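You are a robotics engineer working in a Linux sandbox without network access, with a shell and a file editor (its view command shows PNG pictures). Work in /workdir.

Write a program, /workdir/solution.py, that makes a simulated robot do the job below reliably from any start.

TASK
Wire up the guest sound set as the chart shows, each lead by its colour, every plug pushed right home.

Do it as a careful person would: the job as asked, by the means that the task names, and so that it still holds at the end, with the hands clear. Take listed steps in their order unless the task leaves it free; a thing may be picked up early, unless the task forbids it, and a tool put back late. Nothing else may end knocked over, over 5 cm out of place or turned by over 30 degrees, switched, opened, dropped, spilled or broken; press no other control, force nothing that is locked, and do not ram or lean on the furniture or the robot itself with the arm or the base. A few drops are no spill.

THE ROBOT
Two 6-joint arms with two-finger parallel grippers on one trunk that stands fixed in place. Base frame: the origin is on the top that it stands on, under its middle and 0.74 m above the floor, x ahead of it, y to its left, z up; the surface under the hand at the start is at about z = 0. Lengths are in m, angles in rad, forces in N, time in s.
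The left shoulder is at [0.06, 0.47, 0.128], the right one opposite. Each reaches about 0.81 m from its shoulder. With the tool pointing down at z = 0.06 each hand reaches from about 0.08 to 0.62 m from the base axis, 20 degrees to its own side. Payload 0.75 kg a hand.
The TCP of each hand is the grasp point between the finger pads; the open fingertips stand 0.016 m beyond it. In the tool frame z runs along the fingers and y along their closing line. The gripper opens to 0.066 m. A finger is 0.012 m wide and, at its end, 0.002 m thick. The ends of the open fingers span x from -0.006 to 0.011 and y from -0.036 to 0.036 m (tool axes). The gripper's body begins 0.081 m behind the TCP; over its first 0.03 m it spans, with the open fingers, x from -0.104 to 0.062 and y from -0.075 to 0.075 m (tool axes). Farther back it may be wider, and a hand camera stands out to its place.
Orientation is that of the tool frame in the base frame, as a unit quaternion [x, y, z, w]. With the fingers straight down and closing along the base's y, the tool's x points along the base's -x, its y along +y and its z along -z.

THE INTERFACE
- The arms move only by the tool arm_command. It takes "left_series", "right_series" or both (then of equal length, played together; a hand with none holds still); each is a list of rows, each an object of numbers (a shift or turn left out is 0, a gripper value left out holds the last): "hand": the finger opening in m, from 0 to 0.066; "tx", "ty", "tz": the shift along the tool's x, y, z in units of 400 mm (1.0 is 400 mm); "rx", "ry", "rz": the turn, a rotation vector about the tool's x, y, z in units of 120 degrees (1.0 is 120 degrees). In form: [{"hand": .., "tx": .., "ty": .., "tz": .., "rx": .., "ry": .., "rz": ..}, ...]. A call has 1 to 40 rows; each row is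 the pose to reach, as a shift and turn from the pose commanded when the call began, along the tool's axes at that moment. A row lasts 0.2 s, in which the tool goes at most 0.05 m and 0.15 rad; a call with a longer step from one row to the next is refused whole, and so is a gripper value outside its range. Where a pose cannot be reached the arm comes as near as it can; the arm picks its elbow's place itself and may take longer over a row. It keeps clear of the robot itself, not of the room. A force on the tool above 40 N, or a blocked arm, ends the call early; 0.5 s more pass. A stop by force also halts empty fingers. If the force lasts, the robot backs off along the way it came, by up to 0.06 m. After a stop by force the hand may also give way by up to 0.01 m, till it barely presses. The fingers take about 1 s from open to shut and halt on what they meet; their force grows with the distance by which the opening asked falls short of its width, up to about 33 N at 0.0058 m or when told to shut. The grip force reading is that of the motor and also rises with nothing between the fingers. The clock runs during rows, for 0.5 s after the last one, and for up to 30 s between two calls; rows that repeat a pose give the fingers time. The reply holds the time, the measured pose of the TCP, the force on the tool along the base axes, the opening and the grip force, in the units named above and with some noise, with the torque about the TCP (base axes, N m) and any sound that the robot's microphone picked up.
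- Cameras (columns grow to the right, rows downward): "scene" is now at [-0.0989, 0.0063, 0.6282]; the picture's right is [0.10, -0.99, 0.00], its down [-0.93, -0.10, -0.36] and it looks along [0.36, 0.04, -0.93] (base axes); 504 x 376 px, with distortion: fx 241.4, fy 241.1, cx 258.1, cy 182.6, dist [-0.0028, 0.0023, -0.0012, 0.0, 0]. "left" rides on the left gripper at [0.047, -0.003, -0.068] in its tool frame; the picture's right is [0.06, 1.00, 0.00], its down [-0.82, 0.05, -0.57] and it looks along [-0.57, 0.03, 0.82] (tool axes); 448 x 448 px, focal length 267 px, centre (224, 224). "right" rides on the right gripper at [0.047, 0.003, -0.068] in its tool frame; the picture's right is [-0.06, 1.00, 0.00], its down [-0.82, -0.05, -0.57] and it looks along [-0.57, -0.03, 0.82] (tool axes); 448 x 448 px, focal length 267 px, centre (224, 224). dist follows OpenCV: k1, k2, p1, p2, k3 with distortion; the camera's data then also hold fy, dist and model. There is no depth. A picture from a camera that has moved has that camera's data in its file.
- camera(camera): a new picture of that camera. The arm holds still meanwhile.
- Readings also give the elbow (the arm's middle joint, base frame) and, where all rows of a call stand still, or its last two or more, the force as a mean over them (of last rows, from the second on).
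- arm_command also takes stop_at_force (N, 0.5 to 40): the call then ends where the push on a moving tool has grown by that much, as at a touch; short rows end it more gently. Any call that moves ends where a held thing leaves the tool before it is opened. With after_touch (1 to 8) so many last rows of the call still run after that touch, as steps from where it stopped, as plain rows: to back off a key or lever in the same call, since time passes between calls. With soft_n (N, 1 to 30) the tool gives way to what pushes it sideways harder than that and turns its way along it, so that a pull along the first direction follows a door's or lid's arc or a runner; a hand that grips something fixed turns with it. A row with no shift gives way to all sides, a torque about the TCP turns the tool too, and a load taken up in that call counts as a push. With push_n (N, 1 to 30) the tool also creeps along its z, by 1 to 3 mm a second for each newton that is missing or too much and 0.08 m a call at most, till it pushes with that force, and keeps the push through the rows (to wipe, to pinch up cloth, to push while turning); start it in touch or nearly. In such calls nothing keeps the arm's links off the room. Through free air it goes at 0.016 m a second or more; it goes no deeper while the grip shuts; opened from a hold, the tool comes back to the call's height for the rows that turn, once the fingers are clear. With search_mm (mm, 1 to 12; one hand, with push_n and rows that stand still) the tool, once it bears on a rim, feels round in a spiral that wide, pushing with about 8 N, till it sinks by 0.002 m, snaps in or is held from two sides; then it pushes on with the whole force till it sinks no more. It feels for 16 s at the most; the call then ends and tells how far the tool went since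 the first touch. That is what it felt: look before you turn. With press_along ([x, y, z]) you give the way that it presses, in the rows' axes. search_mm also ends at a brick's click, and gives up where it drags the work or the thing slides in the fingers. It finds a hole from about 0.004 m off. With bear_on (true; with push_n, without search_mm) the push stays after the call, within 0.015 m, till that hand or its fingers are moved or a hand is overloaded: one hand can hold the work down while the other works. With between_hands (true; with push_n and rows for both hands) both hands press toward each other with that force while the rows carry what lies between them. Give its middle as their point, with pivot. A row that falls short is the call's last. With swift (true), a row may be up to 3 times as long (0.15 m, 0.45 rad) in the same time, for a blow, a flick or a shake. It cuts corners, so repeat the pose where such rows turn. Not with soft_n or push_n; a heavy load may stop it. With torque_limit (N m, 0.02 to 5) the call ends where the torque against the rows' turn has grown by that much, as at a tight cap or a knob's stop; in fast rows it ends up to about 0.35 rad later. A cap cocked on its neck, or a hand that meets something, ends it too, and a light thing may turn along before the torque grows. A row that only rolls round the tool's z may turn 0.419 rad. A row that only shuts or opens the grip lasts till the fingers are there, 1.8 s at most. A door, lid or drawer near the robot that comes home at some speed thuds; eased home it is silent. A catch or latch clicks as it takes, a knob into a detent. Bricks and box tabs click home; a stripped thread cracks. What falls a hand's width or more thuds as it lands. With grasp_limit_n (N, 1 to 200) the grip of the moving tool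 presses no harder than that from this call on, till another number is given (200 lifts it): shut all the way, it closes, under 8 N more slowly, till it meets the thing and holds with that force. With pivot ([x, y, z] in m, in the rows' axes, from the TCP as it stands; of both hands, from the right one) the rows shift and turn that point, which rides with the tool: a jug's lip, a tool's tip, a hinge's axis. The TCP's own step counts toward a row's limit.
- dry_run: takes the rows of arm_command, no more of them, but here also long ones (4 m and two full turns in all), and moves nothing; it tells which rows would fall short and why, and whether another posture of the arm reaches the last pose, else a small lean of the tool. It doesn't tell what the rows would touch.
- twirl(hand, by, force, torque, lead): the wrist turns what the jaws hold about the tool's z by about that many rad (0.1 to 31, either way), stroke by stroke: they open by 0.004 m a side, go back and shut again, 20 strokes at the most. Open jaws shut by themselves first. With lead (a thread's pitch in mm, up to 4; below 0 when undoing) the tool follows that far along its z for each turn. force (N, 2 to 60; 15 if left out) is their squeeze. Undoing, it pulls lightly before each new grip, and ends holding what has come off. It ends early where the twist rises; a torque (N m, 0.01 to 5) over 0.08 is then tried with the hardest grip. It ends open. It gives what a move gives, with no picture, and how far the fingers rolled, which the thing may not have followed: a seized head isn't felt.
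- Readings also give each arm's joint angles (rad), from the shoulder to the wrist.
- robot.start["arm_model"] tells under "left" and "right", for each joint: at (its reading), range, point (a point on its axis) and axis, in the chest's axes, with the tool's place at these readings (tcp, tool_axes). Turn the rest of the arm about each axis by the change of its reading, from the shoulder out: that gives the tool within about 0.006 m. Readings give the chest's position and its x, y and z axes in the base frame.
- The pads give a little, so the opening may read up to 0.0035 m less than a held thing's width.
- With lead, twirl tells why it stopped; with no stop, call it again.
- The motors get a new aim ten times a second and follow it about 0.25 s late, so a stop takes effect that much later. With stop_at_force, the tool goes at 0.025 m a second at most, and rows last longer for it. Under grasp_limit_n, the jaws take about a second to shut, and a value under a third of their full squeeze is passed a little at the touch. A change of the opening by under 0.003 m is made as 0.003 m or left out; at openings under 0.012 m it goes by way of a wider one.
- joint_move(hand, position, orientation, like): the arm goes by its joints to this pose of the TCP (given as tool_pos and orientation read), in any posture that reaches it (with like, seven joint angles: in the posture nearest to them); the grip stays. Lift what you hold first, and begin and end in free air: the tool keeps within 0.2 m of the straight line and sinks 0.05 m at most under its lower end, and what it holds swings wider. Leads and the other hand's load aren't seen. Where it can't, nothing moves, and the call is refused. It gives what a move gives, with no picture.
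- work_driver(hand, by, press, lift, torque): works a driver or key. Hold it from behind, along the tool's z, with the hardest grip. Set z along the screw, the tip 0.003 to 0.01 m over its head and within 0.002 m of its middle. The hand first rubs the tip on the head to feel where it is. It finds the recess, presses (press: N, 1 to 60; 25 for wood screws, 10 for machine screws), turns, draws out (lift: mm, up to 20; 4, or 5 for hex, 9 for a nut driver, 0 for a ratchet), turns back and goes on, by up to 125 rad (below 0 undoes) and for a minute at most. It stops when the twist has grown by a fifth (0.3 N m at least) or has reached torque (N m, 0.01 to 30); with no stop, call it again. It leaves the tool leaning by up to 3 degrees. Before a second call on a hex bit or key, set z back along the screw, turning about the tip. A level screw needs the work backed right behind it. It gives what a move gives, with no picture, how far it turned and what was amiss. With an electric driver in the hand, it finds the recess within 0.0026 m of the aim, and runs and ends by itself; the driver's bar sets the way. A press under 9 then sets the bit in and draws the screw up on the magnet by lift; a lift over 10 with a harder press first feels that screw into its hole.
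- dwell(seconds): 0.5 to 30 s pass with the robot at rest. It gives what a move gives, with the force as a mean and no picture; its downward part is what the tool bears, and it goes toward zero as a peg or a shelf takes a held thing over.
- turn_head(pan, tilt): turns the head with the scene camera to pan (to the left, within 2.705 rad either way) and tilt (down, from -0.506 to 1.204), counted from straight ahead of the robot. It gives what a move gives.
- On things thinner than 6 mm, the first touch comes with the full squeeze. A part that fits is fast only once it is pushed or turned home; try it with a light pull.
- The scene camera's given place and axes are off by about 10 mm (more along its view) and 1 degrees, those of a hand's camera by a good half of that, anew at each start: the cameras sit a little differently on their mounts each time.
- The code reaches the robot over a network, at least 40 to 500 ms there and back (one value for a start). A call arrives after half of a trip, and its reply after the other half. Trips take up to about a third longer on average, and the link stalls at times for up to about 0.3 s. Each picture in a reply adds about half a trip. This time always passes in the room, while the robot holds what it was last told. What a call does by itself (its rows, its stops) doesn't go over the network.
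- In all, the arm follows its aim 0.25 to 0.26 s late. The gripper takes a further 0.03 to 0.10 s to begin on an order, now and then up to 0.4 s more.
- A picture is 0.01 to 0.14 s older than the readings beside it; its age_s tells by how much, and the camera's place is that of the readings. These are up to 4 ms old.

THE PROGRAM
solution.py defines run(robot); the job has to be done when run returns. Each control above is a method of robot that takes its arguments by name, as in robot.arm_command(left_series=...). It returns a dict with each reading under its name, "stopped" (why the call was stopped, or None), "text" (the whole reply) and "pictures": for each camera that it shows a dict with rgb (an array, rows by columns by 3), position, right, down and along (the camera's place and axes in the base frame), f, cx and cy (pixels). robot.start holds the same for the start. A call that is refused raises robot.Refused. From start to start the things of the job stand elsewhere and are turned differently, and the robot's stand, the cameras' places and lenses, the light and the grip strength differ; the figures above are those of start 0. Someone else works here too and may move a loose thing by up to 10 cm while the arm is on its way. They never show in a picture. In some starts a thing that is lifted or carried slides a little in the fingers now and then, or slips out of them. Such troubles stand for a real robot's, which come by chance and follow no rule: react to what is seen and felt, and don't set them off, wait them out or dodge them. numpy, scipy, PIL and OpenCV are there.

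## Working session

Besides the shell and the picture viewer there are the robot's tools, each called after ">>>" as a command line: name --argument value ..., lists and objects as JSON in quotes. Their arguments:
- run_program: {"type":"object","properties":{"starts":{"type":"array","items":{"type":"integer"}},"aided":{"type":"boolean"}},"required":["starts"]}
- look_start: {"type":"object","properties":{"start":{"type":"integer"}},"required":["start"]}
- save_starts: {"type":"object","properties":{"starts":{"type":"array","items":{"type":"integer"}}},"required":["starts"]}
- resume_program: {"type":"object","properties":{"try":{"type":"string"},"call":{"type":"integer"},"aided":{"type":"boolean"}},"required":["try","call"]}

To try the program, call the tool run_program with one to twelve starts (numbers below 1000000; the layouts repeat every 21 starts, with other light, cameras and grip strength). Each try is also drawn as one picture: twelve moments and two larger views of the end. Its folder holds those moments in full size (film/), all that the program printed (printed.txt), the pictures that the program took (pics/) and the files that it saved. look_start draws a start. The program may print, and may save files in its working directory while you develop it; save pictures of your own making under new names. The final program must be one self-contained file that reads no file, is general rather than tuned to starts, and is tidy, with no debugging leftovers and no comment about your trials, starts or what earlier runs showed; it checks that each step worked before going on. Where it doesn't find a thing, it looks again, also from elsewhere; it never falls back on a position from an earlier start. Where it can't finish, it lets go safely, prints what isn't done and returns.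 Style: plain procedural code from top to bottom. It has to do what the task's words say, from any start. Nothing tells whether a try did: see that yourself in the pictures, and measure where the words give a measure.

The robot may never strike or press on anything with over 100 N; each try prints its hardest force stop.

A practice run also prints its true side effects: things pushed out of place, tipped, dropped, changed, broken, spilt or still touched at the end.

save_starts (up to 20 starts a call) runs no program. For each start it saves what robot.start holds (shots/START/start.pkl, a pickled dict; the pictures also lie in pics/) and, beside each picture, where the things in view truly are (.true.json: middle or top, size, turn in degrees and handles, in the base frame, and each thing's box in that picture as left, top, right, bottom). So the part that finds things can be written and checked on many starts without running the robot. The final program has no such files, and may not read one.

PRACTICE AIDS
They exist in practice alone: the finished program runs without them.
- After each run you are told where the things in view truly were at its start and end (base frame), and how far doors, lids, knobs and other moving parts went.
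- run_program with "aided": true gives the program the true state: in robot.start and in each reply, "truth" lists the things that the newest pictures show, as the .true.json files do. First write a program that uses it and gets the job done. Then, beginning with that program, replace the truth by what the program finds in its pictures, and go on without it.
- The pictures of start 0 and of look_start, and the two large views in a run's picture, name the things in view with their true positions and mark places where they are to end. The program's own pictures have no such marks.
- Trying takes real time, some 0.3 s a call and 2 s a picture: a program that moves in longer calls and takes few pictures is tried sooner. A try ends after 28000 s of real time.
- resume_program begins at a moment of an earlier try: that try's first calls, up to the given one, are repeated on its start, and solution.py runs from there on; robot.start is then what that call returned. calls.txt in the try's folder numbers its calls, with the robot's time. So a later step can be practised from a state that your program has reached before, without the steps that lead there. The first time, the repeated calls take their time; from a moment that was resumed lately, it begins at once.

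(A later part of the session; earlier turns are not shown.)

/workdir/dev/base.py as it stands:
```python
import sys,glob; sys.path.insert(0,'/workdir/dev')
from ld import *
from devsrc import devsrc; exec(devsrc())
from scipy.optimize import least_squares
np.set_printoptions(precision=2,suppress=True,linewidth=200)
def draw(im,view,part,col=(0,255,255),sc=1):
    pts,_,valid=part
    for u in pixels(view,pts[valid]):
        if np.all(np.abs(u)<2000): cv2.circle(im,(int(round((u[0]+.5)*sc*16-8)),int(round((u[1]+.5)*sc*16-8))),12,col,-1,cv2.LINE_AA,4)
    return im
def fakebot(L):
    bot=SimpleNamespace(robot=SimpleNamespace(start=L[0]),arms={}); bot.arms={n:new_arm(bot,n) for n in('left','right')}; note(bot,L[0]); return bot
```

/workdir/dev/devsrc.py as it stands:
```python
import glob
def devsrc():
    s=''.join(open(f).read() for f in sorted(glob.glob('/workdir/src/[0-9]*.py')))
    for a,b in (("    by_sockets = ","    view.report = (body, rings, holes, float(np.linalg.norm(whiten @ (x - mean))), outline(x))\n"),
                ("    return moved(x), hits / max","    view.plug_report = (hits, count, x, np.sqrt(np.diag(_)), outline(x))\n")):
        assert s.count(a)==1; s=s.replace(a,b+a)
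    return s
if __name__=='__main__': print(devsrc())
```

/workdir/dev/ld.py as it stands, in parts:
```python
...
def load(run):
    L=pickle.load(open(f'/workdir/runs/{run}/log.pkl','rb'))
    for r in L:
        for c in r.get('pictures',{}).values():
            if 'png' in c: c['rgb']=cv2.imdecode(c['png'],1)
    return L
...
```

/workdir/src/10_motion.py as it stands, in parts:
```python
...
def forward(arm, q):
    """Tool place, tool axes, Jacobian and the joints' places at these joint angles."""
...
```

>>> run_program --starts '[980001,980002,980003,980004,980005,980006,980007,980008,980009,980010,980011,980012]'

```text
start 980001: the program ran to its end; ended at 726 s after 480 calls; force stops 0; side effects: none; picture: runs/063_start980001/film.png
truly, at the start (base frame, m): yellow lead middle [0.128, 0.241, 0.003]; yellow plug middle [0.102, 0.1, 0.006], turned 178.0 degrees; yellow plug middle [0.143, 0.098, 0.006], turned 178.0 degrees; red lead middle [0.226, 0.307, 0.003]; red plug middle [0.216, 0.156, 0.007], turned -176.0 degrees; red plug middle [0.257, 0.159, 0.007], turned -176.0 degrees; blue lead middle [0.208, -0.204, 0.003]; blue plug middle [0.198, -0.05, 0.007], turned -14.0 degrees; blue plug middle [0.239, -0.06, 0.007], turned -14.0 degrees; purple lead middle [0.077, -0.259, 0.003]; purple plug middle [0.128, -0.128, 0.006], turned -30.0 degrees; purple plug middle [0.165, -0.149, 0.006], turned -30.0 degrees; headphone amp middle [0.346, -0.19, 0.037], turned -92.0 degrees; mic preamp middle [0.363, 0.205, 0.037], turned -91.0 degrees; audio interface middle [0.361, 0.018, 0.039], turned -86.0 degrees; jingle player middle [0.326, 0.331, 0.032], turned -97.0 degrees
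truly, at the end (base frame, m): yellow lead middle [0.188, 0.212, 0.012]; yellow plug middle [0.318, 0.104, 0.03], turned -90.0 degrees; yellow plug middle [0.317, 0.331, 0.03], turned -90.0 degrees; red lead middle [0.19, 0.149, 0.014]; red plug middle [0.326, 0.049, 0.03], turned -90.0 degrees; red plug middle [0.326, 0.204, 0.03], turned -90.0 degrees; blue lead middle [0.183, -0.111, 0.014]; blue plug middle [0.326, -0.011, 0.03], turned -90.0 degrees; blue plug middle [0.326, -0.191, 0.03], turned -90.0 degrees; purple lead middle [0.193, -0.197, 0.013]; purple plug middle [0.316, -0.066, 0.03], turned -90.0 degrees; purple plug middle [0.316, -0.324, 0.03], turned -90.0 degrees; jingle player middle [0.381, 0.331, 0.032], turned -90.0 degrees; field recorder middle [0.381, -0.325, 0.031], turned -90.0 degrees; mic preamp middle [0.381, 0.204, 0.037], turned -90.0 degrees; headphone amp middle [0.381, -0.191, 0.037], turned -90.0 degrees

start 980002: the program ran to its end; ended at 669 s after 530 calls; force stops 0; side effects: none; picture: runs/063_start980002/film.png
truly, at the start (base frame, m): yellow lead middle [0.124, 0.243, 0.003]; yellow plug middle [0.127, 0.099, 0.006], turned -170.0 degrees; yellow plug middle [0.168, 0.106, 0.006], turned -170.0 degrees; red lead middle [0.228, 0.233, 0.003]; red plug middle [0.214, 0.082, 0.007], turned -177.0 degrees; red plug middle [0.256, 0.084, 0.007], turned -177.0 degrees; blue lead middle [0.2, -0.196, 0.004]; blue plug middle [0.167, -0.042, 0.007], turned 7.0 degrees; blue plug middle [0.21, -0.051, 0.007], turned 5.0 degrees; purple lead middle [0.253, -0.315, 0.003]; purple plug middle [0.237, -0.177, 0.006], turned -8.0 degrees; purple plug middle [0.278, -0.175, 0.006], turned 0.0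 degrees; mic preamp middle [0.38, 0.205, 0.037], turned -90.0 degrees; audio interface middle [0.343, 0.01, 0.039], turned -86.0 degrees; headphone amp middle [0.37, -0.18, 0.037], turned -86.0 degrees; wiring chart middle [0.544, 0.037, 0.139], turned -89.0 degrees
truly, at the end (base frame, m): yellow lead middle [0.19, 0.22, 0.012]; yellow plug middle [0.318, 0.095, 0.03], turned -91.0 degrees; yellow plug middle [0.317, 0.342, 0.03], turned -91.0 degrees; red lead middle [0.181, 0.123, 0.013]; red plug middle [0.326, 0.04, 0.03], turned -90.0 degrees; red plug middle [0.325, 0.206, 0.03], turned -91.0 degrees; blue lead middle [0.181, -0.1, 0.013]; blue plug middle [0.326, -0.021, 0.03], turned -90.0 degrees; blue plug middle [0.326, -0.179, 0.03], turned -90.0 degrees; purple lead middle [0.192, -0.202, 0.012]; purple plug middle [0.315, -0.075, 0.03], turned -90.0 degrees; purple plug middle [0.315, -0.327, 0.03], turned -90.0 degrees; jingle player middle [0.38, 0.342, 0.032], turned -91.0 degrees; field recorder middle [0.381, -0.327, 0.031], turned -90.0 degrees; mic preamp middle [0.381, 0.205, 0.037], turned -91.0 degrees; headphone amp middle [0.381, -0.179, 0.037], turned -90.0 degrees

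start 980003: the program ran to its end; ended at 848 s after 513 calls; force stops 0; side effects: none; picture: runs/063_start980003/film.png
truly, at the start (base frame, m): yellow lead middle [0.079, 0.2, 0.003]; yellow plug middle [0.112, 0.06, 0.006], turned -158.0 degrees; yellow plug middle [0.151, 0.075, 0.006], turned -158.0 degrees; red lead middle [0.265, 0.301, 0.003]; red plug middle [0.215, 0.158, 0.007], turned 169.0 degrees; red plug middle [0.256, 0.15, 0.007], turned 169.0 degrees; blue lead middle [0.255, -0.216, 0.003]; blue plug middle [0.212, -0.074, 0.007], turned 16.0 degrees; blue plug middle [0.253, -0.062, 0.007], turned 16.0 degrees; purple lead middle [0.172, -0.218, 0.003]; purple plug middle [0.1, -0.097, 0.006], turned 22.0 degrees; purple plug middle [0.139, -0.081, 0.006], turned 22.0 degrees; headphone amp middle [0.375, -0.186, 0.037], turned -92.0 degrees; mic preamp middle [0.368, 0.206, 0.037], turned -94.0 degrees; audio interface middle [0.352, 0.011, 0.039], turned -85.0 degrees; jingle player middle [0.372, 0.331, 0.032], turned -82.0 degrees
truly, at the end (base frame, m): yellow lead middle [0.189, 0.211, 0.012]; yellow plug middle [0.318, 0.097, 0.03], turned -90.0 degrees; yellow plug middle [0.318, 0.335, 0.03], turned -90.0 degrees; red lead middle [0.191, 0.144, 0.014]; red plug middle [0.326, 0.042, 0.03], turned -90.0 degrees; red plug middle [0.326, 0.205, 0.03], turned -90.0 degrees; blue lead middle [0.181, -0.091, 0.013]; blue plug middle [0.326, -0.018, 0.03], turned -90.0 degrees; blue plug middle [0.325, -0.186, 0.03], turned -92.0 degrees; purple lead middle [0.191, -0.198, 0.013]; purple plug middle [0.315, -0.073, 0.03], turned -90.0 degrees; purple plug middle [0.315, -0.321, 0.03], turned -90.0 degrees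; jingle player middle [0.381, 0.335, 0.032], turned -90.0 degrees; field recorder middle [0.381, -0.322, 0.031], turned -90.0 degrees; mic preamp middle [0.381, 0.205, 0.037], turned -90.0 degrees; headphone amp middle [0.38, -0.187, 0.037], turned -92.0 degrees

start 980004: the program ran to its end; ended at 810 s after 517 calls; force stops 0; side effects: none; picture: runs/063_start980004/film.png
truly, at the start (base frame, m): yellow lead middle [0.212, 0.251, 0.003]; yellow plug middle [0.115, 0.142, 0.006], turned 150.0 degrees; yellow plug middle [0.152, 0.122, 0.006], turned 150.0 degrees; red lead middle [0.26, 0.212, 0.004]; red plug middle [0.208, 0.071, 0.007], turned 163.0 degrees; red plug middle [0.249, 0.06, 0.007], turned 169.0 degrees; blue lead middle [0.191, -0.174, 0.005]; blue plug middle [0.203, -0.022, 0.007], turned -11.0 degrees; blue plug middle [0.244, -0.032, 0.007], turned -11.0 degrees; purple lead middle [0.178, -0.191, 0.004]; purple plug middle [0.103, -0.07, 0.006], turned 21.0 degrees; purple plug middle [0.142, -0.056, 0.006], turned 24.0 degrees; headphone amp middle [0.347, -0.182, 0.037], turned -97.0 degrees; audio interface middle [0.339, 0.008, 0.039], turned -89.0 degrees; wiring chart middle [0.547, 0.0, 0.139], turned -89.0 degrees; mic preamp middle [0.369, 0.197, 0.037], turned -100.0 degrees
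truly, at the end (base frame, m): yellow lead middle [0.248, 0.237, 0.014]; yellow plug middle [0.318, 0.09, 0.03], turned -90.0 degrees; yellow plug middle [0.318, 0.356, 0.03], turned -90.0 degrees; red lead middle [0.24, 0.167, 0.018]; red plug middle [0.326, 0.035, 0.03], turned -90.0 degrees; red plug middle [0.326, 0.192, 0.03], turned -90.0 degrees; blue lead middle [0.194, -0.146, 0.013]; blue plug middle [0.326, -0.025, 0.03], turned -90.0 degrees; blue plug middle [0.326, -0.182, 0.03], turned -90.0 degrees; purple lead middle [0.191, -0.192, 0.013]; purple plug middle [0.315, -0.08, 0.03], turned -90.0 degrees; purple plug middle [0.315, -0.311, 0.03], turned -91.0 degrees; jingle player middle [0.381, 0.356, 0.032], turned -90.0 degrees; field recorder middle [0.381, -0.312, 0.031], turned -90.0 degrees; mic preamp middle [0.381, 0.193, 0.037], turned -90.0 degrees; headphone amp middle [0.381, -0.182, 0.037], turned -90.0 degrees

start 980005: the program ran to its end; ended at 735 s after 504 calls; force stops 0; side effects: none; picture: runs/063_start980005/film.png
truly, at the start (base frame, m): yellow lead middle [0.19, 0.209, 0.004]; yellow plug middle [0.102, 0.095, 0.006], turned 150.0 degrees; yellow plug middle [0.138, 0.075, 0.006], turned 152.0 degrees; red lead middle [0.253, 0.261, 0.004]; red plug middle [0.232, 0.115, 0.007], turned 175.0 degrees; red plug middle [0.27, 0.107, 0.007], turned -180.0 degrees; blue lead middle [0.211, -0.218, 0.003]; blue plug middle [0.21, -0.067, 0.007], turned -8.0 degrees; blue plug middle [0.252, -0.072, 0.007], turned -7.0 degrees; purple lead middle [0.14, -0.178, 0.003]; purple plug middle [0.095, -0.044, 0.006], turned 10.0 degrees; purple plug middle [0.136, -0.037, 0.006], turned 10.0 degrees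; headphone amp middle [0.376, -0.173, 0.037], turned -89.0 degrees; audio interface middle [0.355, 0.018, 0.039], turned -84.0 degrees; field recorder middle [0.368, -0.296, 0.031], turned -99.0 degrees; mic preamp middle [0.358, 0.21, 0.037], turned -97.0 degrees
truly, at the end (base frame, m): yellow lead middle [0.178, 0.273, 0.01]; yellow plug middle [0.283, 0.301, 0.03], turned -72.0 degrees; yellow plug middle [0.188, 0.251, 0.01], turned -102.0 degrees; red lead middle [0.229, 0.169, 0.017]; red plug middle [0.326, 0.05, 0.03], turned -90.0 degrees; red plug middle [0.326, 0.207, 0.03], turned -90.0 degrees; blue lead middle [0.211, -0.218, 0.003]; blue plug middle [0.21, -0.067, 0.007], turned -8.0 degrees; blue plug middle [0.252, -0.072, 0.007], turned -7.0 degrees; purple lead middle [0.14, -0.178, 0.003]; purple plug middle [0.095, -0.044, 0.006], turned 10.0 degrees; purple plug middle [0.136, -0.037, 0.006], turned 10.0 degrees
Not done: the yellow plug is not home in the audio interface's AUX socket.
Not done: the purple plug is not home in the field recorder's USB socket.
Not done: the blue plug is not home in the headphone amp's IN socket.
Not done: the blue plug is not home in the audio interface's PHONES socket.
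Not done: the purple plug is not home in the audio interface's USB socket.

start 980006: the program ran to its end; ended at 737 s after 452 calls; force stops 0; side effects: none; picture: runs/063_start980006/film.png
truly, at the start (base frame, m): yellow lead middle [0.23, 0.246, 0.003]; yellow plug middle [0.144, 0.127, 0.006], turned 151.0 degrees; yellow plug middle [0.179, 0.114, 0.006], turned 149.0 degrees; red lead middle [0.262, 0.192, 0.004]; red plug middle [0.234, 0.04, 0.007], turned 179.0 degrees; red plug middle [0.276, 0.043, 0.007], turned 174.0 degrees; blue lead middle [0.261, -0.299, 0.003]; blue plug middle [0.226, -0.156, 0.007], turned 15.0 degrees; blue plug middle [0.267, -0.145, 0.007], turned 15.0 degrees; purple lead middle [0.082, -0.225, 0.003]; purple plug middle [0.126, -0.09, 0.006], turned -26.0 degrees; purple plug middle [0.163, -0.109, 0.006], turned -26.0 degrees; headphone amp middle [0.374, -0.179, 0.037], turned -90.0 degrees; audio interface middle [0.38, 0.01, 0.039], turned -90.0 degrees; mic preamp middle [0.359, 0.2, 0.037], turned -78.0 degrees; wiring chart middle [0.539, 0.0, 0.139], turned -90.0 degrees
truly, at the end (base frame, m): yellow lead middle [0.267, 0.237, 0.018]; yellow plug middle [0.318, 0.095, 0.03], turned -90.0 degrees; yellow plug middle [0.318, 0.334, 0.03], turned -90.0 degrees; red lead middle [0.251, 0.172, 0.015]; red plug middle [0.326, 0.04, 0.03], turned -90.0 degrees; red plug middle [0.326, 0.205, 0.03], turned -90.0 degrees; blue lead middle [0.182, -0.091, 0.013]; blue plug middle [0.326, -0.02, 0.03], turned -90.0 degrees; blue plug middle [0.326, -0.18, 0.03], turned -90.0 degrees; purple lead middle [0.194, -0.21, 0.013]; purple plug middle [0.316, -0.075, 0.03], turned -90.0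 degrees; purple plug middle [0.315, -0.343, 0.03], turned -90.0 degrees; field recorder middle [0.381, -0.343, 0.031], turned -90.0 degrees; jingle player middle [0.381, 0.334, 0.032], turned -90.0 degrees; mic preamp middle [0.381, 0.205, 0.037], turned -90.0 degrees; headphone amp middle [0.381, -0.18, 0.037], turned -90.0 degrees

start 980007: the program ran to its end; ended at 766 s after 507 calls; force stops 0; side effects: none; picture: runs/063_start980007/film.png
truly, at the start (base frame, m): yellow lead middle [0.189, 0.186, 0.003]; yellow plug middle [0.116, 0.069, 0.006], turned 144.0 degrees; yellow plug middle [0.149, 0.044, 0.006], turned 144.0 degrees; red lead middle [0.261, 0.361, 0.003]; red plug middle [0.237, 0.211, 0.007], turned 179.0 degrees; red plug middle [0.279, 0.21, 0.007], turned 179.0 degrees; blue lead middle [0.237, -0.149, 0.003]; blue plug middle [0.227, 0.002, 0.007], turned -4.0 degrees; blue plug middle [0.269, -0.001, 0.007], turned -4.0 degrees; purple lead middle [0.085, -0.179, 0.003]; purple plug middle [0.132, -0.046, 0.006], turned -28.0 degrees; purple plug middle [0.169, -0.066, 0.006], turned -28.0 degrees; field recorder middle [0.366, -0.235, 0.031], turned -98.0 degrees; mic preamp middle [0.358, 0.292, 0.037], turned -83.0 degrees; jingle player middle [0.366, 0.423, 0.032], turned -87.0 degrees; headphone amp middle [0.367, -0.092, 0.037], turned -85.0 degrees
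truly, at the end (base frame, m): yellow lead middle [0.19, 0.293, 0.012]; yellow plug middle [0.318, 0.189, 0.03], turned -90.0 degrees; yellow plug middle [0.317, 0.424, 0.03], turned -90.0 degrees; red lead middle [0.188, 0.235, 0.014]; red plug middle [0.326, 0.134, 0.03], turned -90.0 degrees; red plug middle [0.326, 0.295, 0.03], turned -90.0 degrees; blue lead middle [0.182, -0.008, 0.013]; blue plug middle [0.326, 0.074, 0.03], turned -90.0 degrees; blue plug middle [0.326, -0.091, 0.03], turned -90.0 degrees; purple lead middle [0.192, -0.111, 0.012]; purple plug middle [0.315, 0.019, 0.03], turned -89.0 degrees; purple plug middle [0.315, -0.238, 0.03], turned -90.0 degrees; jingle player middle [0.381, 0.424, 0.032], turned -90.0 degrees; mic preamp middle [0.381, 0.295, 0.037], turned -90.0 degrees; field recorder middle [0.381, -0.239, 0.031], turned -90.0 degrees; audio interface middle [0.381, 0.104, 0.039], turned -90.0 degrees

start 980008: the program ran to its end; ended at 902 s after 561 calls; force stops 0; side effects: none; picture: runs/063_start980008/film.png
truly, at the start (base frame, m): yellow lead middle [0.226, 0.295, 0.003]; yellow plug middle [0.145, 0.176, 0.006], turned 155.0 degrees; yellow plug middle [0.183, 0.158, 0.006], turned 155.0 degrees; red lead middle [0.288, 0.298, 0.035]; red plug middle [0.233, 0.164, 0.007], turned 171.0 degrees; red plug middle [0.275, 0.158, 0.007], turned 171.0 degrees; blue lead middle [0.17, -0.26, 0.003]; blue plug middle [0.238, -0.124, 0.007], turned -35.0 degrees; blue plug middle [0.273, -0.148, 0.007], turned -35.0 degrees; purple lead middle [0.084, -0.223, 0.003]; purple plug middle [0.103, -0.083, 0.006], turned -16.0 degrees; purple plug middle [0.143, -0.094, 0.006], turned -16.0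 degrees; mic preamp middle [0.368, 0.203, 0.037], turned -95.0 degrees; audio interface middle [0.38, 0.01, 0.039], turned -90.0 degrees; headphone amp middle [0.368, -0.179, 0.037], turned -91.0 degrees; wiring chart middle [0.542, 0.01, 0.139], turned -90.0 degrees
truly, at the end (base frame, m): yellow lead middle [0.19, 0.213, 0.014]; yellow plug middle [0.318, 0.102, 0.03], turned -90.0 degrees; yellow plug middle [0.318, 0.334, 0.03], turned -90.0 degrees; red lead middle [0.221, 0.182, 0.018]; red plug middle [0.326, 0.201, 0.03], turned -90.0 degrees; red plug middle [0.326, 0.047, 0.03], turned -90.0 degrees; blue lead middle [0.181, -0.097, 0.013]; blue plug middle [0.326, -0.013, 0.03], turned -90.0 degrees; blue plug middle [0.326, -0.179, 0.03], turned -90.0 degrees; purple lead middle [0.191, -0.193, 0.013]; purple plug middle [0.315, -0.068, 0.03], turned -90.0 degrees; purple plug middle [0.315, -0.315, 0.03], turned -90.0 degrees; jingle player middle [0.381, 0.334, 0.032], turned -90.0 degrees; field recorder middle [0.381, -0.315, 0.031], turned -90.0 degrees; mic preamp middle [0.381, 0.201, 0.037], turned -90.0 degrees; headphone amp middle [0.381, -0.179, 0.037], turned -90.0 degrees

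start 980009: the program ran to its end; ended at 679 s after 461 calls; force stops 0; side effects: none; picture: runs/063_start980009/film.png
truly, at the start (base frame, m): yellow lead middle [0.225, 0.239, 0.003]; yellow plug middle [0.255, 0.098, 0.006], turned -159.0 degrees; yellow plug middle [0.295, 0.113, 0.006], turned -159.0 degrees; red lead middle [0.349, 0.284, 0.003]; red plug middle [0.361, 0.135, 0.007], turned -173.0 degrees; red plug middle [0.403, 0.14, 0.007], turned -173.0 degrees; blue lead middle [0.319, -0.119, 0.003]; blue plug middle [0.331, 0.032, 0.007], turned -12.0 degrees; blue plug middle [0.372, 0.023, 0.007], turned -12.0 degrees; purple lead middle [0.237, -0.193, 0.003]; purple plug middle [0.232, -0.052, 0.006], turned -6.0 degrees; purple plug middle [0.273, -0.057, 0.006], turned -6.0 degrees; headphone amp middle [0.469, -0.127, 0.037], turned -81.0 degrees; audio interface middle [0.48, 0.06, 0.039], turned -90.0 degrees; field recorder middle [0.471, -0.261, 0.031], turned -89.0 degrees; mic preamp middle [0.448, 0.25, 0.037], turned -99.0 degrees
truly, at the end (base frame, m): yellow lead middle [0.289, 0.256, 0.012]; yellow plug middle [0.418, 0.145, 0.03], turned -90.0 degrees; yellow plug middle [0.418, 0.381, 0.03], turned -90.0 degrees; red lead middle [0.289, 0.185, 0.014]; red plug middle [0.426, 0.09, 0.03], turned -90.0 degrees; red plug middle [0.426, 0.246, 0.03], turned -90.0 degrees; blue lead middle [0.281, -0.046, 0.013]; blue plug middle [0.426, 0.03, 0.03], turned -90.0 degrees; blue plug middle [0.426, -0.124, 0.03], turned -90.0 degrees; purple lead middle [0.289, -0.144, 0.013]; purple plug middle [0.415, -0.025, 0.03], turned -90.0 degrees; purple plug middle [0.415, -0.26, 0.03], turned -91.0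 degrees; jingle player middle [0.481, 0.381, 0.032], turned -90.0 degrees; field recorder middle [0.481, -0.26, 0.031], turned -90.0 degrees; mic preamp middle [0.481, 0.246, 0.037], turned -90.0 degrees; headphone amp middle [0.481, -0.124, 0.037], turned -90.0 degrees

start 980010: the program ran to its end; ended at 627 s after 479 calls; force stops 0; side effects: none; picture: runs/063_start980010/film.png
truly, at the start (base frame, m): yellow lead middle [0.091, 0.227, 0.003]; yellow plug middle [0.088, 0.083, 0.006], turned -173.0 degrees; yellow plug middle [0.13, 0.089, 0.006], turned -173.0 degrees; red lead middle [0.233, 0.299, 0.003]; red plug middle [0.223, 0.147, 0.007], turned -176.0 degrees; red plug middle [0.265, 0.15, 0.007], turned -176.0 degrees; blue lead middle [0.189, -0.112, 0.003]; blue plug middle [0.175, 0.03, 0.007], turned -13.0 degrees; blue plug middle [0.22, 0.043, 0.007], turned -4.0 degrees; purple lead middle [0.077, -0.186, 0.003]; purple plug middle [0.133, -0.051, 0.006], turned -28.0 degrees; purple plug middle [0.178, -0.092, 0.006], turned -31.0 degrees; headphone amp middle [0.372, -0.141, 0.037], turned -99.0 degrees; audio interface middle [0.38, 0.06, 0.039], turned -90.0 degrees; mic preamp middle [0.356, 0.259, 0.037], turned -85.0 degrees; wiring chart middle [0.543, 0.049, 0.139], turned -89.0 degrees
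truly, at the end (base frame, m): yellow lead middle [0.191, 0.263, 0.012]; yellow plug middle [0.318, 0.145, 0.03], turned -90.0 degrees; yellow plug middle [0.318, 0.394, 0.03], turned -90.0 degrees; red lead middle [0.191, 0.195, 0.014]; red plug middle [0.326, 0.09, 0.03], turned -90.0 degrees; red plug middle [0.326, 0.258, 0.03], turned -90.0 degrees; blue lead middle [0.182, -0.057, 0.013]; blue plug middle [0.326, 0.03, 0.03], turned -90.0 degrees; blue plug middle [0.326, -0.146, 0.03], turned -90.0 degrees; purple lead middle [0.19, -0.146, 0.013]; purple plug middle [0.315, -0.025, 0.03], turned -90.0 degrees; purple plug middle [0.315, -0.265, 0.03], turned -90.0 degrees; jingle player middle [0.381, 0.394, 0.032], turned -90.0 degrees; field recorder middle [0.381, -0.265, 0.031], turned -90.0 degrees; mic preamp middle [0.381, 0.258, 0.037], turned -90.0 degrees; headphone amp middle [0.381, -0.146, 0.037], turned -90.0 degrees

start 980011: the program ran to its end; ended at 696 s after 448 calls; force stops 0; side effects: none; picture: runs/063_start980011/film.png
truly, at the start (base frame, m): yellow lead middle [0.099, 0.192, 0.003]; yellow plug middle [0.097, 0.048, 0.006], turned -172.0 degrees; yellow plug middle [0.139, 0.054, 0.006], turned -172.0 degrees; red lead middle [0.219, 0.257, 0.003]; red plug middle [0.219, 0.106, 0.007], turned -172.0 degrees; red plug middle [0.26, 0.112, 0.007], turned -172.0 degrees; blue lead middle [0.297, -0.187, 0.041]; blue plug middle [0.254, -0.061, 0.007], turned -5.0 degrees; blue plug middle [0.297, -0.064, 0.007], turned -5.0 degrees; purple lead middle [0.211, -0.165, 0.003]; purple plug middle [0.131, -0.049, 0.006], turned 26.0 degrees; purple plug middle [0.169, -0.03, 0.006], turned 26.0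 degrees; headphone amp middle [0.34, -0.186, 0.037], turned -99.0 degrees; mic preamp middle [0.37, 0.199, 0.037], turned -90.0 degrees; audio interface middle [0.38, 0.01, 0.039], turned -90.0 degrees; jingle player middle [0.36, 0.337, 0.032], turned -95.0 degrees
truly, at the end (base frame, m): yellow lead middle [0.19, 0.209, 0.012]; yellow plug middle [0.318, 0.095, 0.03], turned -90.0 degrees; yellow plug middle [0.318, 0.336, 0.03], turned -90.0 degrees; red lead middle [0.19, 0.14, 0.014]; red plug middle [0.326, 0.04, 0.03], turned -90.0 degrees; red plug middle [0.326, 0.199, 0.03], turned -90.0 degrees; blue lead middle [0.205, -0.148, 0.021]; blue plug middle [0.326, -0.02, 0.03], turned -90.0 degrees; blue plug middle [0.326, -0.189, 0.03], turned -90.0 degrees; purple lead middle [0.193, -0.207, 0.013]; purple plug middle [0.316, -0.075, 0.03], turned -90.0 degrees; purple plug middle [0.315, -0.335, 0.03], turned -90.0 degrees; field recorder middle [0.381, -0.335, 0.031], turned -90.0 degrees; jingle player middle [0.381, 0.336, 0.032], turned -90.0 degrees; headphone amp middle [0.381, -0.189, 0.037], turned -90.0 degrees; mic preamp middle [0.381, 0.199, 0.037], turned -90.0 degrees

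start 980012: the program ran to its end; ended at 785 s after 486 calls; force stops 0; side effects: none; picture: runs/063_start980012/film.png
truly, at the start (base frame, m): yellow lead middle [0.256, 0.185, 0.003]; yellow plug middle [0.226, 0.042, 0.006], turned 177.0 degrees; yellow plug middle [0.268, 0.043, 0.006], turned 177.0 degrees; red lead middle [0.29, 0.29, 0.004]; red plug middle [0.265, 0.141, 0.007], turned 176.0 degrees; red plug middle [0.306, 0.139, 0.007], turned 177.0 degrees; blue lead middle [0.312, -0.188, 0.003]; blue plug middle [0.254, -0.049, 0.007], turned 16.0 degrees; blue plug middle [0.294, -0.036, 0.007], turned 17.0 degrees; purple lead middle [0.188, -0.185, 0.003]; purple plug middle [0.149, -0.049, 0.006], turned 8.0 degrees; purple plug middle [0.191, -0.044, 0.006], turned 8.0 degrees; mic preamp middle [0.43, 0.205, 0.037], turned -90.0 degrees; headphone amp middle [0.425, -0.184, 0.037], turned -93.0 degrees; audio interface middle [0.401, 0.015, 0.039], turned -80.0 degrees; jingle player middle [0.404, 0.336, 0.032], turned -90.0 degrees
truly, at the end (base frame, m): yellow lead middle [0.241, 0.215, 0.014]; yellow plug middle [0.368, 0.105, 0.03], turned -90.0 degrees; yellow plug middle [0.368, 0.335, 0.03], turned -90.0 degrees; red lead middle [0.246, 0.174, 0.012]; red plug middle [0.376, 0.05, 0.03], turned -90.0 degrees; red plug middle [0.375, 0.205, 0.03], turned -90.0 degrees; blue lead middle [0.242, -0.118, 0.014]; blue plug middle [0.376, -0.01, 0.03], turned -90.0 degrees; blue plug middle [0.376, -0.186, 0.03], turned -90.0 degrees; purple lead middle [0.242, -0.186, 0.013]; purple plug middle [0.366, -0.065, 0.03], turned -90.0 degrees; purple plug middle [0.366, -0.319, 0.03], turned -90.0 degrees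; jingle player middle [0.431, 0.336, 0.032], turned -90.0 degrees; field recorder middle [0.431, -0.319, 0.031], turned -90.0 degrees; mic preamp middle [0.431, 0.205, 0.037], turned -90.0 degrees; headphone amp middle [0.431, -0.186, 0.037], turned -90.0 degrees
```

```bash
cd /workdir; grep -v "push [0-9]* \|watch tip\|back \[\|relaxed\|find" runs/063_start980005/dbg.txt | awk -F'[][]' '$2>=225' | cut -c1-135 | uniq -c | awk '{$1=($1>1?$1"x":""); print}' | head -110
```

```text
 [242] HEARD snap
 [244] THRUST True
 [248] see_box audio interface True ((49, 59), (27, 27), (0, 0)) 1.1 [320.6 13.4 -0.4]
 [248] INSPECT red audio interface True out -0.4 (63, 63) [] []
 [248] CONNECT yellow audio interface
 [250] see_box audio interface True ((66, 72), (47, 47), (21, 21)) 1.0 [320.7 13.2 -0.6]
 [250] INSPECT yellow audio interface False out 10.8 (3, 66) [] []
 [252] see_box jingle player True ((55, 55), (4, 18), (0, 0)) 1.1 [325.3 329.7 -0.3]
 [254] lying [236. 267.5 4.9] h-24 p-0 (42, 64)
 [254] SEEK yellow audio interface [236. 267.5 4.9] h-24 p-0
 [254] grasp firm st -19 gap 26 tilt 8 lean 0 floor 0.3 turn 0 cords 0
 [256] lying [235.3 266.9 3.6] h-23 p0 (46, 66)
 [256] grasp MOVE st -38 gap 12 tilt 15 lean 6 floor 0.3 turn 0 cords 1130
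 [258] lying [236.7 266.7 3.9] h-23 p-2 (42, 63)
 [260] settled [-0.5 1.1 -0. ] [-0.8 -0.8 3.1]
 [261] closed st -37.8 dep 3.6 tilt 16.8 yaw -0.0 roll 0.0 gap 6.2
 [263] HELD st -37.8 dep 3.6 tilt 16.8 yaw -0.0 roll 0.0 gap 6.2 False
 [267] PUT DOWN [193.1 248.6 7.1]
 [269] see_box jingle player False ((36, 61), (8, 20), (0, 0)) 4.0 [325.3 329.7 -0.3]
 [271] see_box jingle player False ((37, 64), (7, 14), (0, 0)) 3.1 [325.3 329.7 -0.3]
 [276] see_box jingle player True ((67, 67), (1, 16), (0, 0)) 1.0 [289.5 297.3 16.6]
 [278] see_box mic preamp True ((54, 61), (14, 14), (0, 0)) 1.4 [323.7 202. -1.4]
 [280] lying None (39, 62)
 [283] lying [190.5 249.7 4.7] h-9 p-2 (43, 65)
 [283] lying None (26, 67)
 [283] lying None (29, 66)
 [283] lying None (30, 66)
 [283] SEEK yellow audio interface [190.5 249.7 4.7] h-9 p-2
 [283] grasp firm st -19 gap 26 tilt 15 lean 0 floor 0.3 turn 0 cords 0
 [285] lying [196. 244.4 2.9] h-12 p-6 (44, 65)
 [285] grasp firm st -15 gap 18 tilt 15 lean 0 floor 0.3 turn 0 cords 1549
 [287] lying None (25, 65)
 [287] TROUBLE in grab no loose yellow plug lies where one was seen
 [287] RECOVER no loose yellow plug lies where one was seen
 [289] CONNECT yellow audio interface
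 [291] see_box audio interface True ((59, 68), (40, 40), (12, 12)) 1.0 [320.6 13.3 -0.6]
 [291] INSPECT yellow audio interface False out 11.4 (5, 65) [] []
 [293] see_box jingle player True ((56, 56), (13, 18), (0, 0)) 1.0 [289.6 298.8 16.3]
 [296] lying None (30, 58)
 [299] lying [191.7 248.6 5.4] h-12 p-0 (44, 66)
 [299] lying None (27, 66)
 [299] lying None (20, 66)
 [299] lying None (31, 67)
 [299] SEEK yellow audio interface [191.7 248.6 5.4] h-12 p-0
 [299] grasp firm st -19 gap 26 tilt 15 lean 0 floor 0.3 turn 0 cords 0
 [301] lying None (33, 51)
 [301] TROUBLE in grab no loose yellow plug lies where one was seen
 [301] RECOVER no loose yellow plug lies where one was seen
 [303] CONNECT yellow audio interface
 [305] see_box audio interface True ((58, 68), (40, 40), (15, 15)) 0.8 [320.7 13.5 -0.6]
 [305] INSPECT yellow audio interface False out 11.2 (5, 66) [] []
 [307] see_box jingle player True ((55, 55), (11, 18), (0, 0)) 0.8 [289.2 298.9 16.4]
 [310] lying None (32, 58)
 [313] lying [190.8 248.3 5.4] h-12 p-0 (45, 65)
 [313] lying None (25, 67)
 [313] lying None (29, 66)
 [313] lying None (31, 67)
 [313] SEEK yellow audio interface [190.8 248.3 5.4] h-12 p-0
 [313] grasp firm st -19 gap 26 tilt 15 lean 0 floor 0.3 turn 0 cords 0
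 [315] lying None (35, 52)
 [315] TROUBLE in grab no loose yellow plug lies where one was seen
 [315] RECOVER no loose yellow plug lies where one was seen
 [317] CONNECT purple field recorder
 [318] STOP stopped in row 4 (left hand): the arm was blocked (upper arm on something outside); the commanded pose is now
 [318] TEXT the left upper arm leant on something, up to 40 N
 [318] TROUBLE in travel the left arm was stopped on its way
 [318] RECOVER the left arm was stopped on its way
 [320] CONNECT purple field recorder
 [321] STOP stopped in row 3 (left hand): the arm was blocked (upper arm on something outside); the commanded pose is now
 [321] TEXT the left upper arm leant on something, up to 44 N
 [321] TROUBLE in travel the left arm was stopped on its way
 [321] RECOVER the left arm was stopped on its way
 [322] TEXT the left upper arm leant on something, up to 5 N
 [323] CONNECT purple field recorder
 [324] STOP stopped in row 3 (left hand): the arm was blocked (upper arm on something outside); the commanded pose is now
 [324] TEXT the left upper arm leant on something, up to 37 N
 [324] TROUBLE in travel the left arm was stopped on its way
 [324] RECOVER the left arm was stopped on its way
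 [326] CONNECT blue headphone amp
 [327] STOP stopped in row 4 (left hand): the arm was blocked (upper arm on something outside); the commanded pose is now
 [327] TEXT the left upper arm leant on something, up to 44 N
 [327] TROUBLE in travel the left arm was stopped on its way
 [327] RECOVER the left arm was stopped on its way
 [329] CONNECT blue headphone amp
 [330] STOP stopped in row 4 (left hand): the arm was blocked (upper arm on something outside); the commanded pose is now
 [330] TEXT the left upper arm leant on something, up to 42 N
 [330] TROUBLE in travel the left arm was stopped on its way
 [330] RECOVER the left arm was stopped on its way
 [332] CONNECT blue headphone amp
 [333] STOP stopped in row 4 (left hand): the arm was blocked (upper arm on something outside); the commanded pose is now
 [333] TEXT the left upper arm leant on something, up to 40 N
 [333] TROUBLE in travel the left arm was stopped on its way
 [333] RECOVER the left arm was stopped on its way
 [335] CONNECT blue audio interface
 [336] STOP stopped in row 4 (left hand): the arm was blocked (upper arm on something outside); the commanded pose is now
 [336] TEXT the left upper arm leant on something, up to 44 N
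 [336] TROUBLE in travel the left arm was stopped on its way
 [336] RECOVER the left arm was stopped on its way
 [338] CONNECT blue audio interface
 [339] STOP stopped in row 4 (left hand): the arm was blocked (upper arm on something outside); the commanded pose is now
 [339] TEXT the left upper arm leant on something, up to 38 N
 [339] TROUBLE in travel the left arm was stopped on its way
 [339] RECOVER the left arm was stopped on its way
 [341] CONNECT blue audio interface
 [342] STOP stopped in row 4 (left hand): the arm was blocked (upper arm on something outside); the commanded pose is now
 [342] TEXT the left upper arm leant on something, up to 40 N
 [342] TROUBLE in travel the left arm was stopped on its way
 [342] RECOVER the left arm was stopped on its way
 [344] CONNECT purple audio interface
 [345] STOP stopped in row 4 (left hand): the arm was blocked (upper arm on something outside); the commanded pose is now
```

```bash
cd /workdir; python3 dev/show.py 063_start980005 4 0.75 254 256 258 263 271 280 283 285; python3 - <<'EOF'
exec(open('/workdir/dev/base.py').read())
L={r.get('n'):r for r in load('063_start980005')}
for n in (282,283,284,285,286,288,290,314,315,316,318,319,321):
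    r=L[n]; b=r['bot']; a=b.arms['left']; q=a.q
    p,R,_,pts=forward(a,q)
    print(n,r['call'],np.round(q,2),'elbow measure %.3f'%(0.3*np.sin(-q[1])*np.sin(q[0])+0.057*abs(np.cos(q[0]))),'tool',np.round(p,3),r.get('left_elbow'),r.get('left_contact_force'))
print(L[318]['text'][:900])
print(a.range, a.point, a.axis, a.at)
EOF
```

```text
282 arm_command [ 1.14 -0.18  2.02  0.26  1.39  1.38] elbow measure 0.072 tool [0.13 0.2  0.16] [0.0619, 0.4651, 0.4341] [0.2, 1.2, -3.4]
283 camera [ 1.14 -0.18  2.02  0.26  1.39  1.38] elbow measure 0.072 tool [0.13 0.2  0.16] None None
284 arm_command [ 1.31 -0.27  2.48 -0.35  0.85  1.48] elbow measure 0.091 tool [0.17 0.25 0.06] [0.0541, 0.4912, 0.4331] [1.8, -3.2, 0.3]
285 camera [ 1.31 -0.27  2.48 -0.35  0.85  1.48] elbow measure 0.091 tool [0.17 0.25 0.06] None None
286 arm_command [ 1.22 -0.14  2.5  -0.38  0.7   1.4 ] elbow measure 0.060 tool [0.19 0.25 0.03] [0.065, 0.4549, 0.4329] [-1.3, 0.5, 5.1]
288 arm_command [ 1.22 -0.14  2.5  -0.38  0.7   1.4 ] elbow measure 0.059 tool [0.19 0.25 0.03] [0.066, 0.4538, 0.4329] [-0.5, -0.1, 2.4]
290 arm_command [ 1.1   0.27  1.66 -0.17  1.17  1.27] elbow measure -0.045 tool [0.28 0.1  0.1 ] [0.122, 0.3481, 0.402] [-3.2, 4.9, -1.2]
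314 arm_command [ 1.3  -0.28  2.48 -0.35  0.85  1.43] elbow measure 0.094 tool [0.17 0.25 0.06] [0.054, 0.494, 0.4331] [2.5, -3.0, 0.8]
315 camera [ 1.3  -0.28  2.48 -0.35  0.85  1.43] elbow measure 0.094 tool [0.17 0.25 0.06] None None
316 arm_command [ 1.3  -0.28  2.48 -0.35  0.85  1.43] elbow measure 0.094 tool [0.17 0.25 0.06] [0.054, 0.494, 0.4331] [1.8, -3.6, -0.3]
318 arm_command [ 1.3  -0.37  2.43 -0.3   1.    1.33] elbow measure 0.120 tool [0.17 0.26 0.1 ] [0.046, 0.5209, 0.429] [0.7, 0.7, -0.4]
319 arm_command [ 1.3  -0.37  2.43 -0.3   1.    1.33] elbow measure 0.120 tool [0.17 0.26 0.1 ] [0.046, 0.5209, 0.429] [0.1, 1.2, -0.1]
321 arm_command [ 1.29 -0.37  2.42 -0.28  1.03  1.28] elbow measure 0.120 tool [0.17 0.26 0.1 ] [0.045, 0.5212, 0.429] [1.8, -2.1, 1.3]
time: 457.6
left_tool_pos: [0.1695, 0.2591, 0.0966]
left_orientation: [0.06, 0.989, -0.008, 0.134]
left_contact_force: [0.7, 0.7, -0.4]
left_moment: [0.1, 0.05, -0.04]
left_finger_gap: 0.04
left_gripper_force: 0.2
left_joint angles: [1.299, -0.37, 0.0, 2.426, -0.295, 1.0, 1.326]
left_elbow: [0.046, 0.5209, 0.429]
right_tool_pos: [0.2987, -0.4305, 0.2599]
right_orientation: [0.007, 1.0, -0.008, -0.006]
right_contact_force: [0.8, 1.2, 0.2]
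right_moment: [-0.02, -0.02, 0.0]
right_finger_gap: 0.04
right_gripper_force: 0.1
right_joint angles: [0.175, -0.372, 0.0, 1.841, -0.014, 1.688, 0.187]
right_elbow: [0.0069, -0.4789, 0.4291]
left joints allow a turn about the tool's z of: [4.363, -1.571]
the left upper arm leant on something, up to 40 N
chest position: [-0.0001, 0.0001, 0.128]
chest axes: [[1.0, 0.0001, 0.0], [-0.0001, 1.0, 0.0], [0.0, 0.0, 1.0]]
head pan, tilt: [0.152, 0.948]
hardest pr
[[-3.05  3.05]
 [-1.82  1.22]
 [ 0.03  3.11]
 [-3.05  3.05]
 [-1.83  2.2 ]
 [-3.05  3.05]] [[0.06 0.47 0.08]
 [0.06 0.47 0.13]
 [0.13 0.36 0.4 ]
 [0.22 0.19 0.46]
 [0.27 0.11 0.49]
 [0.27 0.11 0.38]] [[ 0.    0.   -1.  ]
 [ 0.87  0.5   0.  ]
 [ 0.87  0.5   0.  ]
 [-0.48  0.83 -0.28]
 [ 0.87  0.5  -0.  ]
 [ 0.01 -0.02  1.  ]] [1.05 0.25 1.04 0.   1.88 1.04]
```

View /workdir/view/m.png

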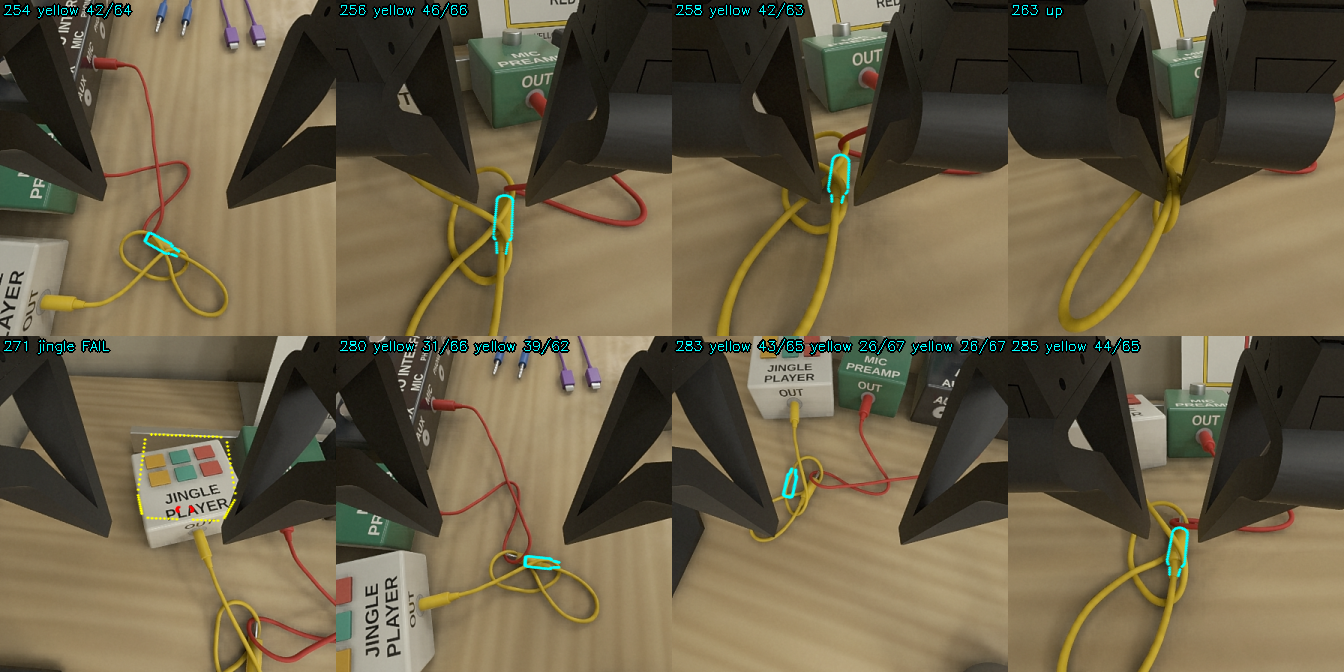

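```bash
cd /workdir; grep -v "push [0-9]* \|watch tip\|back \[\|relaxed\|find\|see_box.*True\|lying\|settled" runs/063_start980005/dbg.txt | awk -F'[][]' '$2>=85 && $2<245' | cut -c1-110; python3 dev/show.py 063_start980005 4 0.75 $(grep SEEK runs/063_start980005/dbg.txt | awk -F'[][]' '$2<260{print $2}') $(grep HELD runs/063_start980005/dbg.txt | awk -F'[][]' '$2<260{print $2}')
```

```text
[91] CONNECT yellow jingle player
[93] INSPECT yellow jingle player False out 3.0 (4, 66) [] []
[95] SEEK yellow jingle player [129.5  56.9   3.3] h-117 p-2
[95]   grasp firm st -19 gap 26 tilt 15 lean 0 floor 0.3 turn 0 cords 0
[97]   grasp firm st -19 gap 26 tilt 15 lean 0 floor 0.3 turn 0 cords 0
[101]   closed st -18.3 dep 3.4 tilt 12.5 yaw -0.0 roll 0.0 gap 10.6
[103]   HELD st -17.0 dep 4.3 tilt 13.6 yaw 0.2 roll -0.0 gap 10.6 True
[106] TROUBLE in watch the yellow plug is not in the fingers
[106] RECOVER the yellow plug is not in the fingers
[110] PUT DOWN [165.6 274.    7.4]
[110] CONNECT yellow jingle player
[112] INSPECT yellow jingle player False out 3.0 (4, 65) [] []
[114] SEEK yellow jingle player [141.7 155.5   2.6] h-84 p-2
[114]   grasp firm st -19 gap 26 tilt 15 lean 0 floor 0.3 turn 0 cords 0
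[116]   grasp firm st -19 gap 26 tilt 15 lean 0 floor 0.3 turn 0 cords 0
[121]   closed st -18.7 dep 4.0 tilt 13.1 yaw -0.0 roll 0.0 gap 10.6
[123]   HELD st -16.6 dep 4.2 tilt 13.7 yaw 0.1 roll 0.0 gap 10.6 True
[143] HEARD snap
[145]   THRUST True
[149] INSPECT yellow jingle player True out -1.1 (66, 66) [] []
[149] CONNECT red mic preamp
[151] INSPECT red mic preamp False out 15.0 (0, 65) [] []
[153] SEEK red mic preamp [271.7 109.4   4.8] h-82 p-1
[153]   grasp firm st -19 gap 28 tilt 15 lean 0 floor 0.3 turn 0 cords 0
[155]   grasp firm st -19 gap 28 tilt 15 lean 0 floor 0.3 turn 0 cords 0
[159]   closed st -17.5 dep 4.7 tilt 14.1 yaw 0.0 roll 0.0 gap 12.6
[161]   HELD st -17.5 dep 5.1 tilt 12.9 yaw 1.0 roll -0.0 gap 12.6 True
[189]   THRUST False
[190] see_box mic preamp False ((6, 10), (6, 6), (0, 0)) 2.5 [323.8 202.8  -1.5]
[201] HEARD snap
[202]   THRUST True
[206] INSPECT red mic preamp True out -0.6 (64, 64) [] []
[206] CONNECT red audio interface
[208] INSPECT red audio interface False out 12.2 (5, 65) [] []
[212] SEEK red audio interface [230.2 115.4   4.6] h-94 p-2
[212]   grasp firm st -19 gap 28 tilt 15 lean 0 floor 0.3 turn 0 cords 0
[214]   grasp firm st -19 gap 28 tilt 15 lean 0 floor 0.3 turn 0 cords 0
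[218]   closed st -18.2 dep 5.0 tilt 13.1 yaw 0.0 roll 0.0 gap 12.3
[220]   HELD st -17.7 dep 5.4 tilt 13.1 yaw 0.7 roll 0.0 gap 12.3 True
[242] HEARD snap
[244]   THRUST True
```

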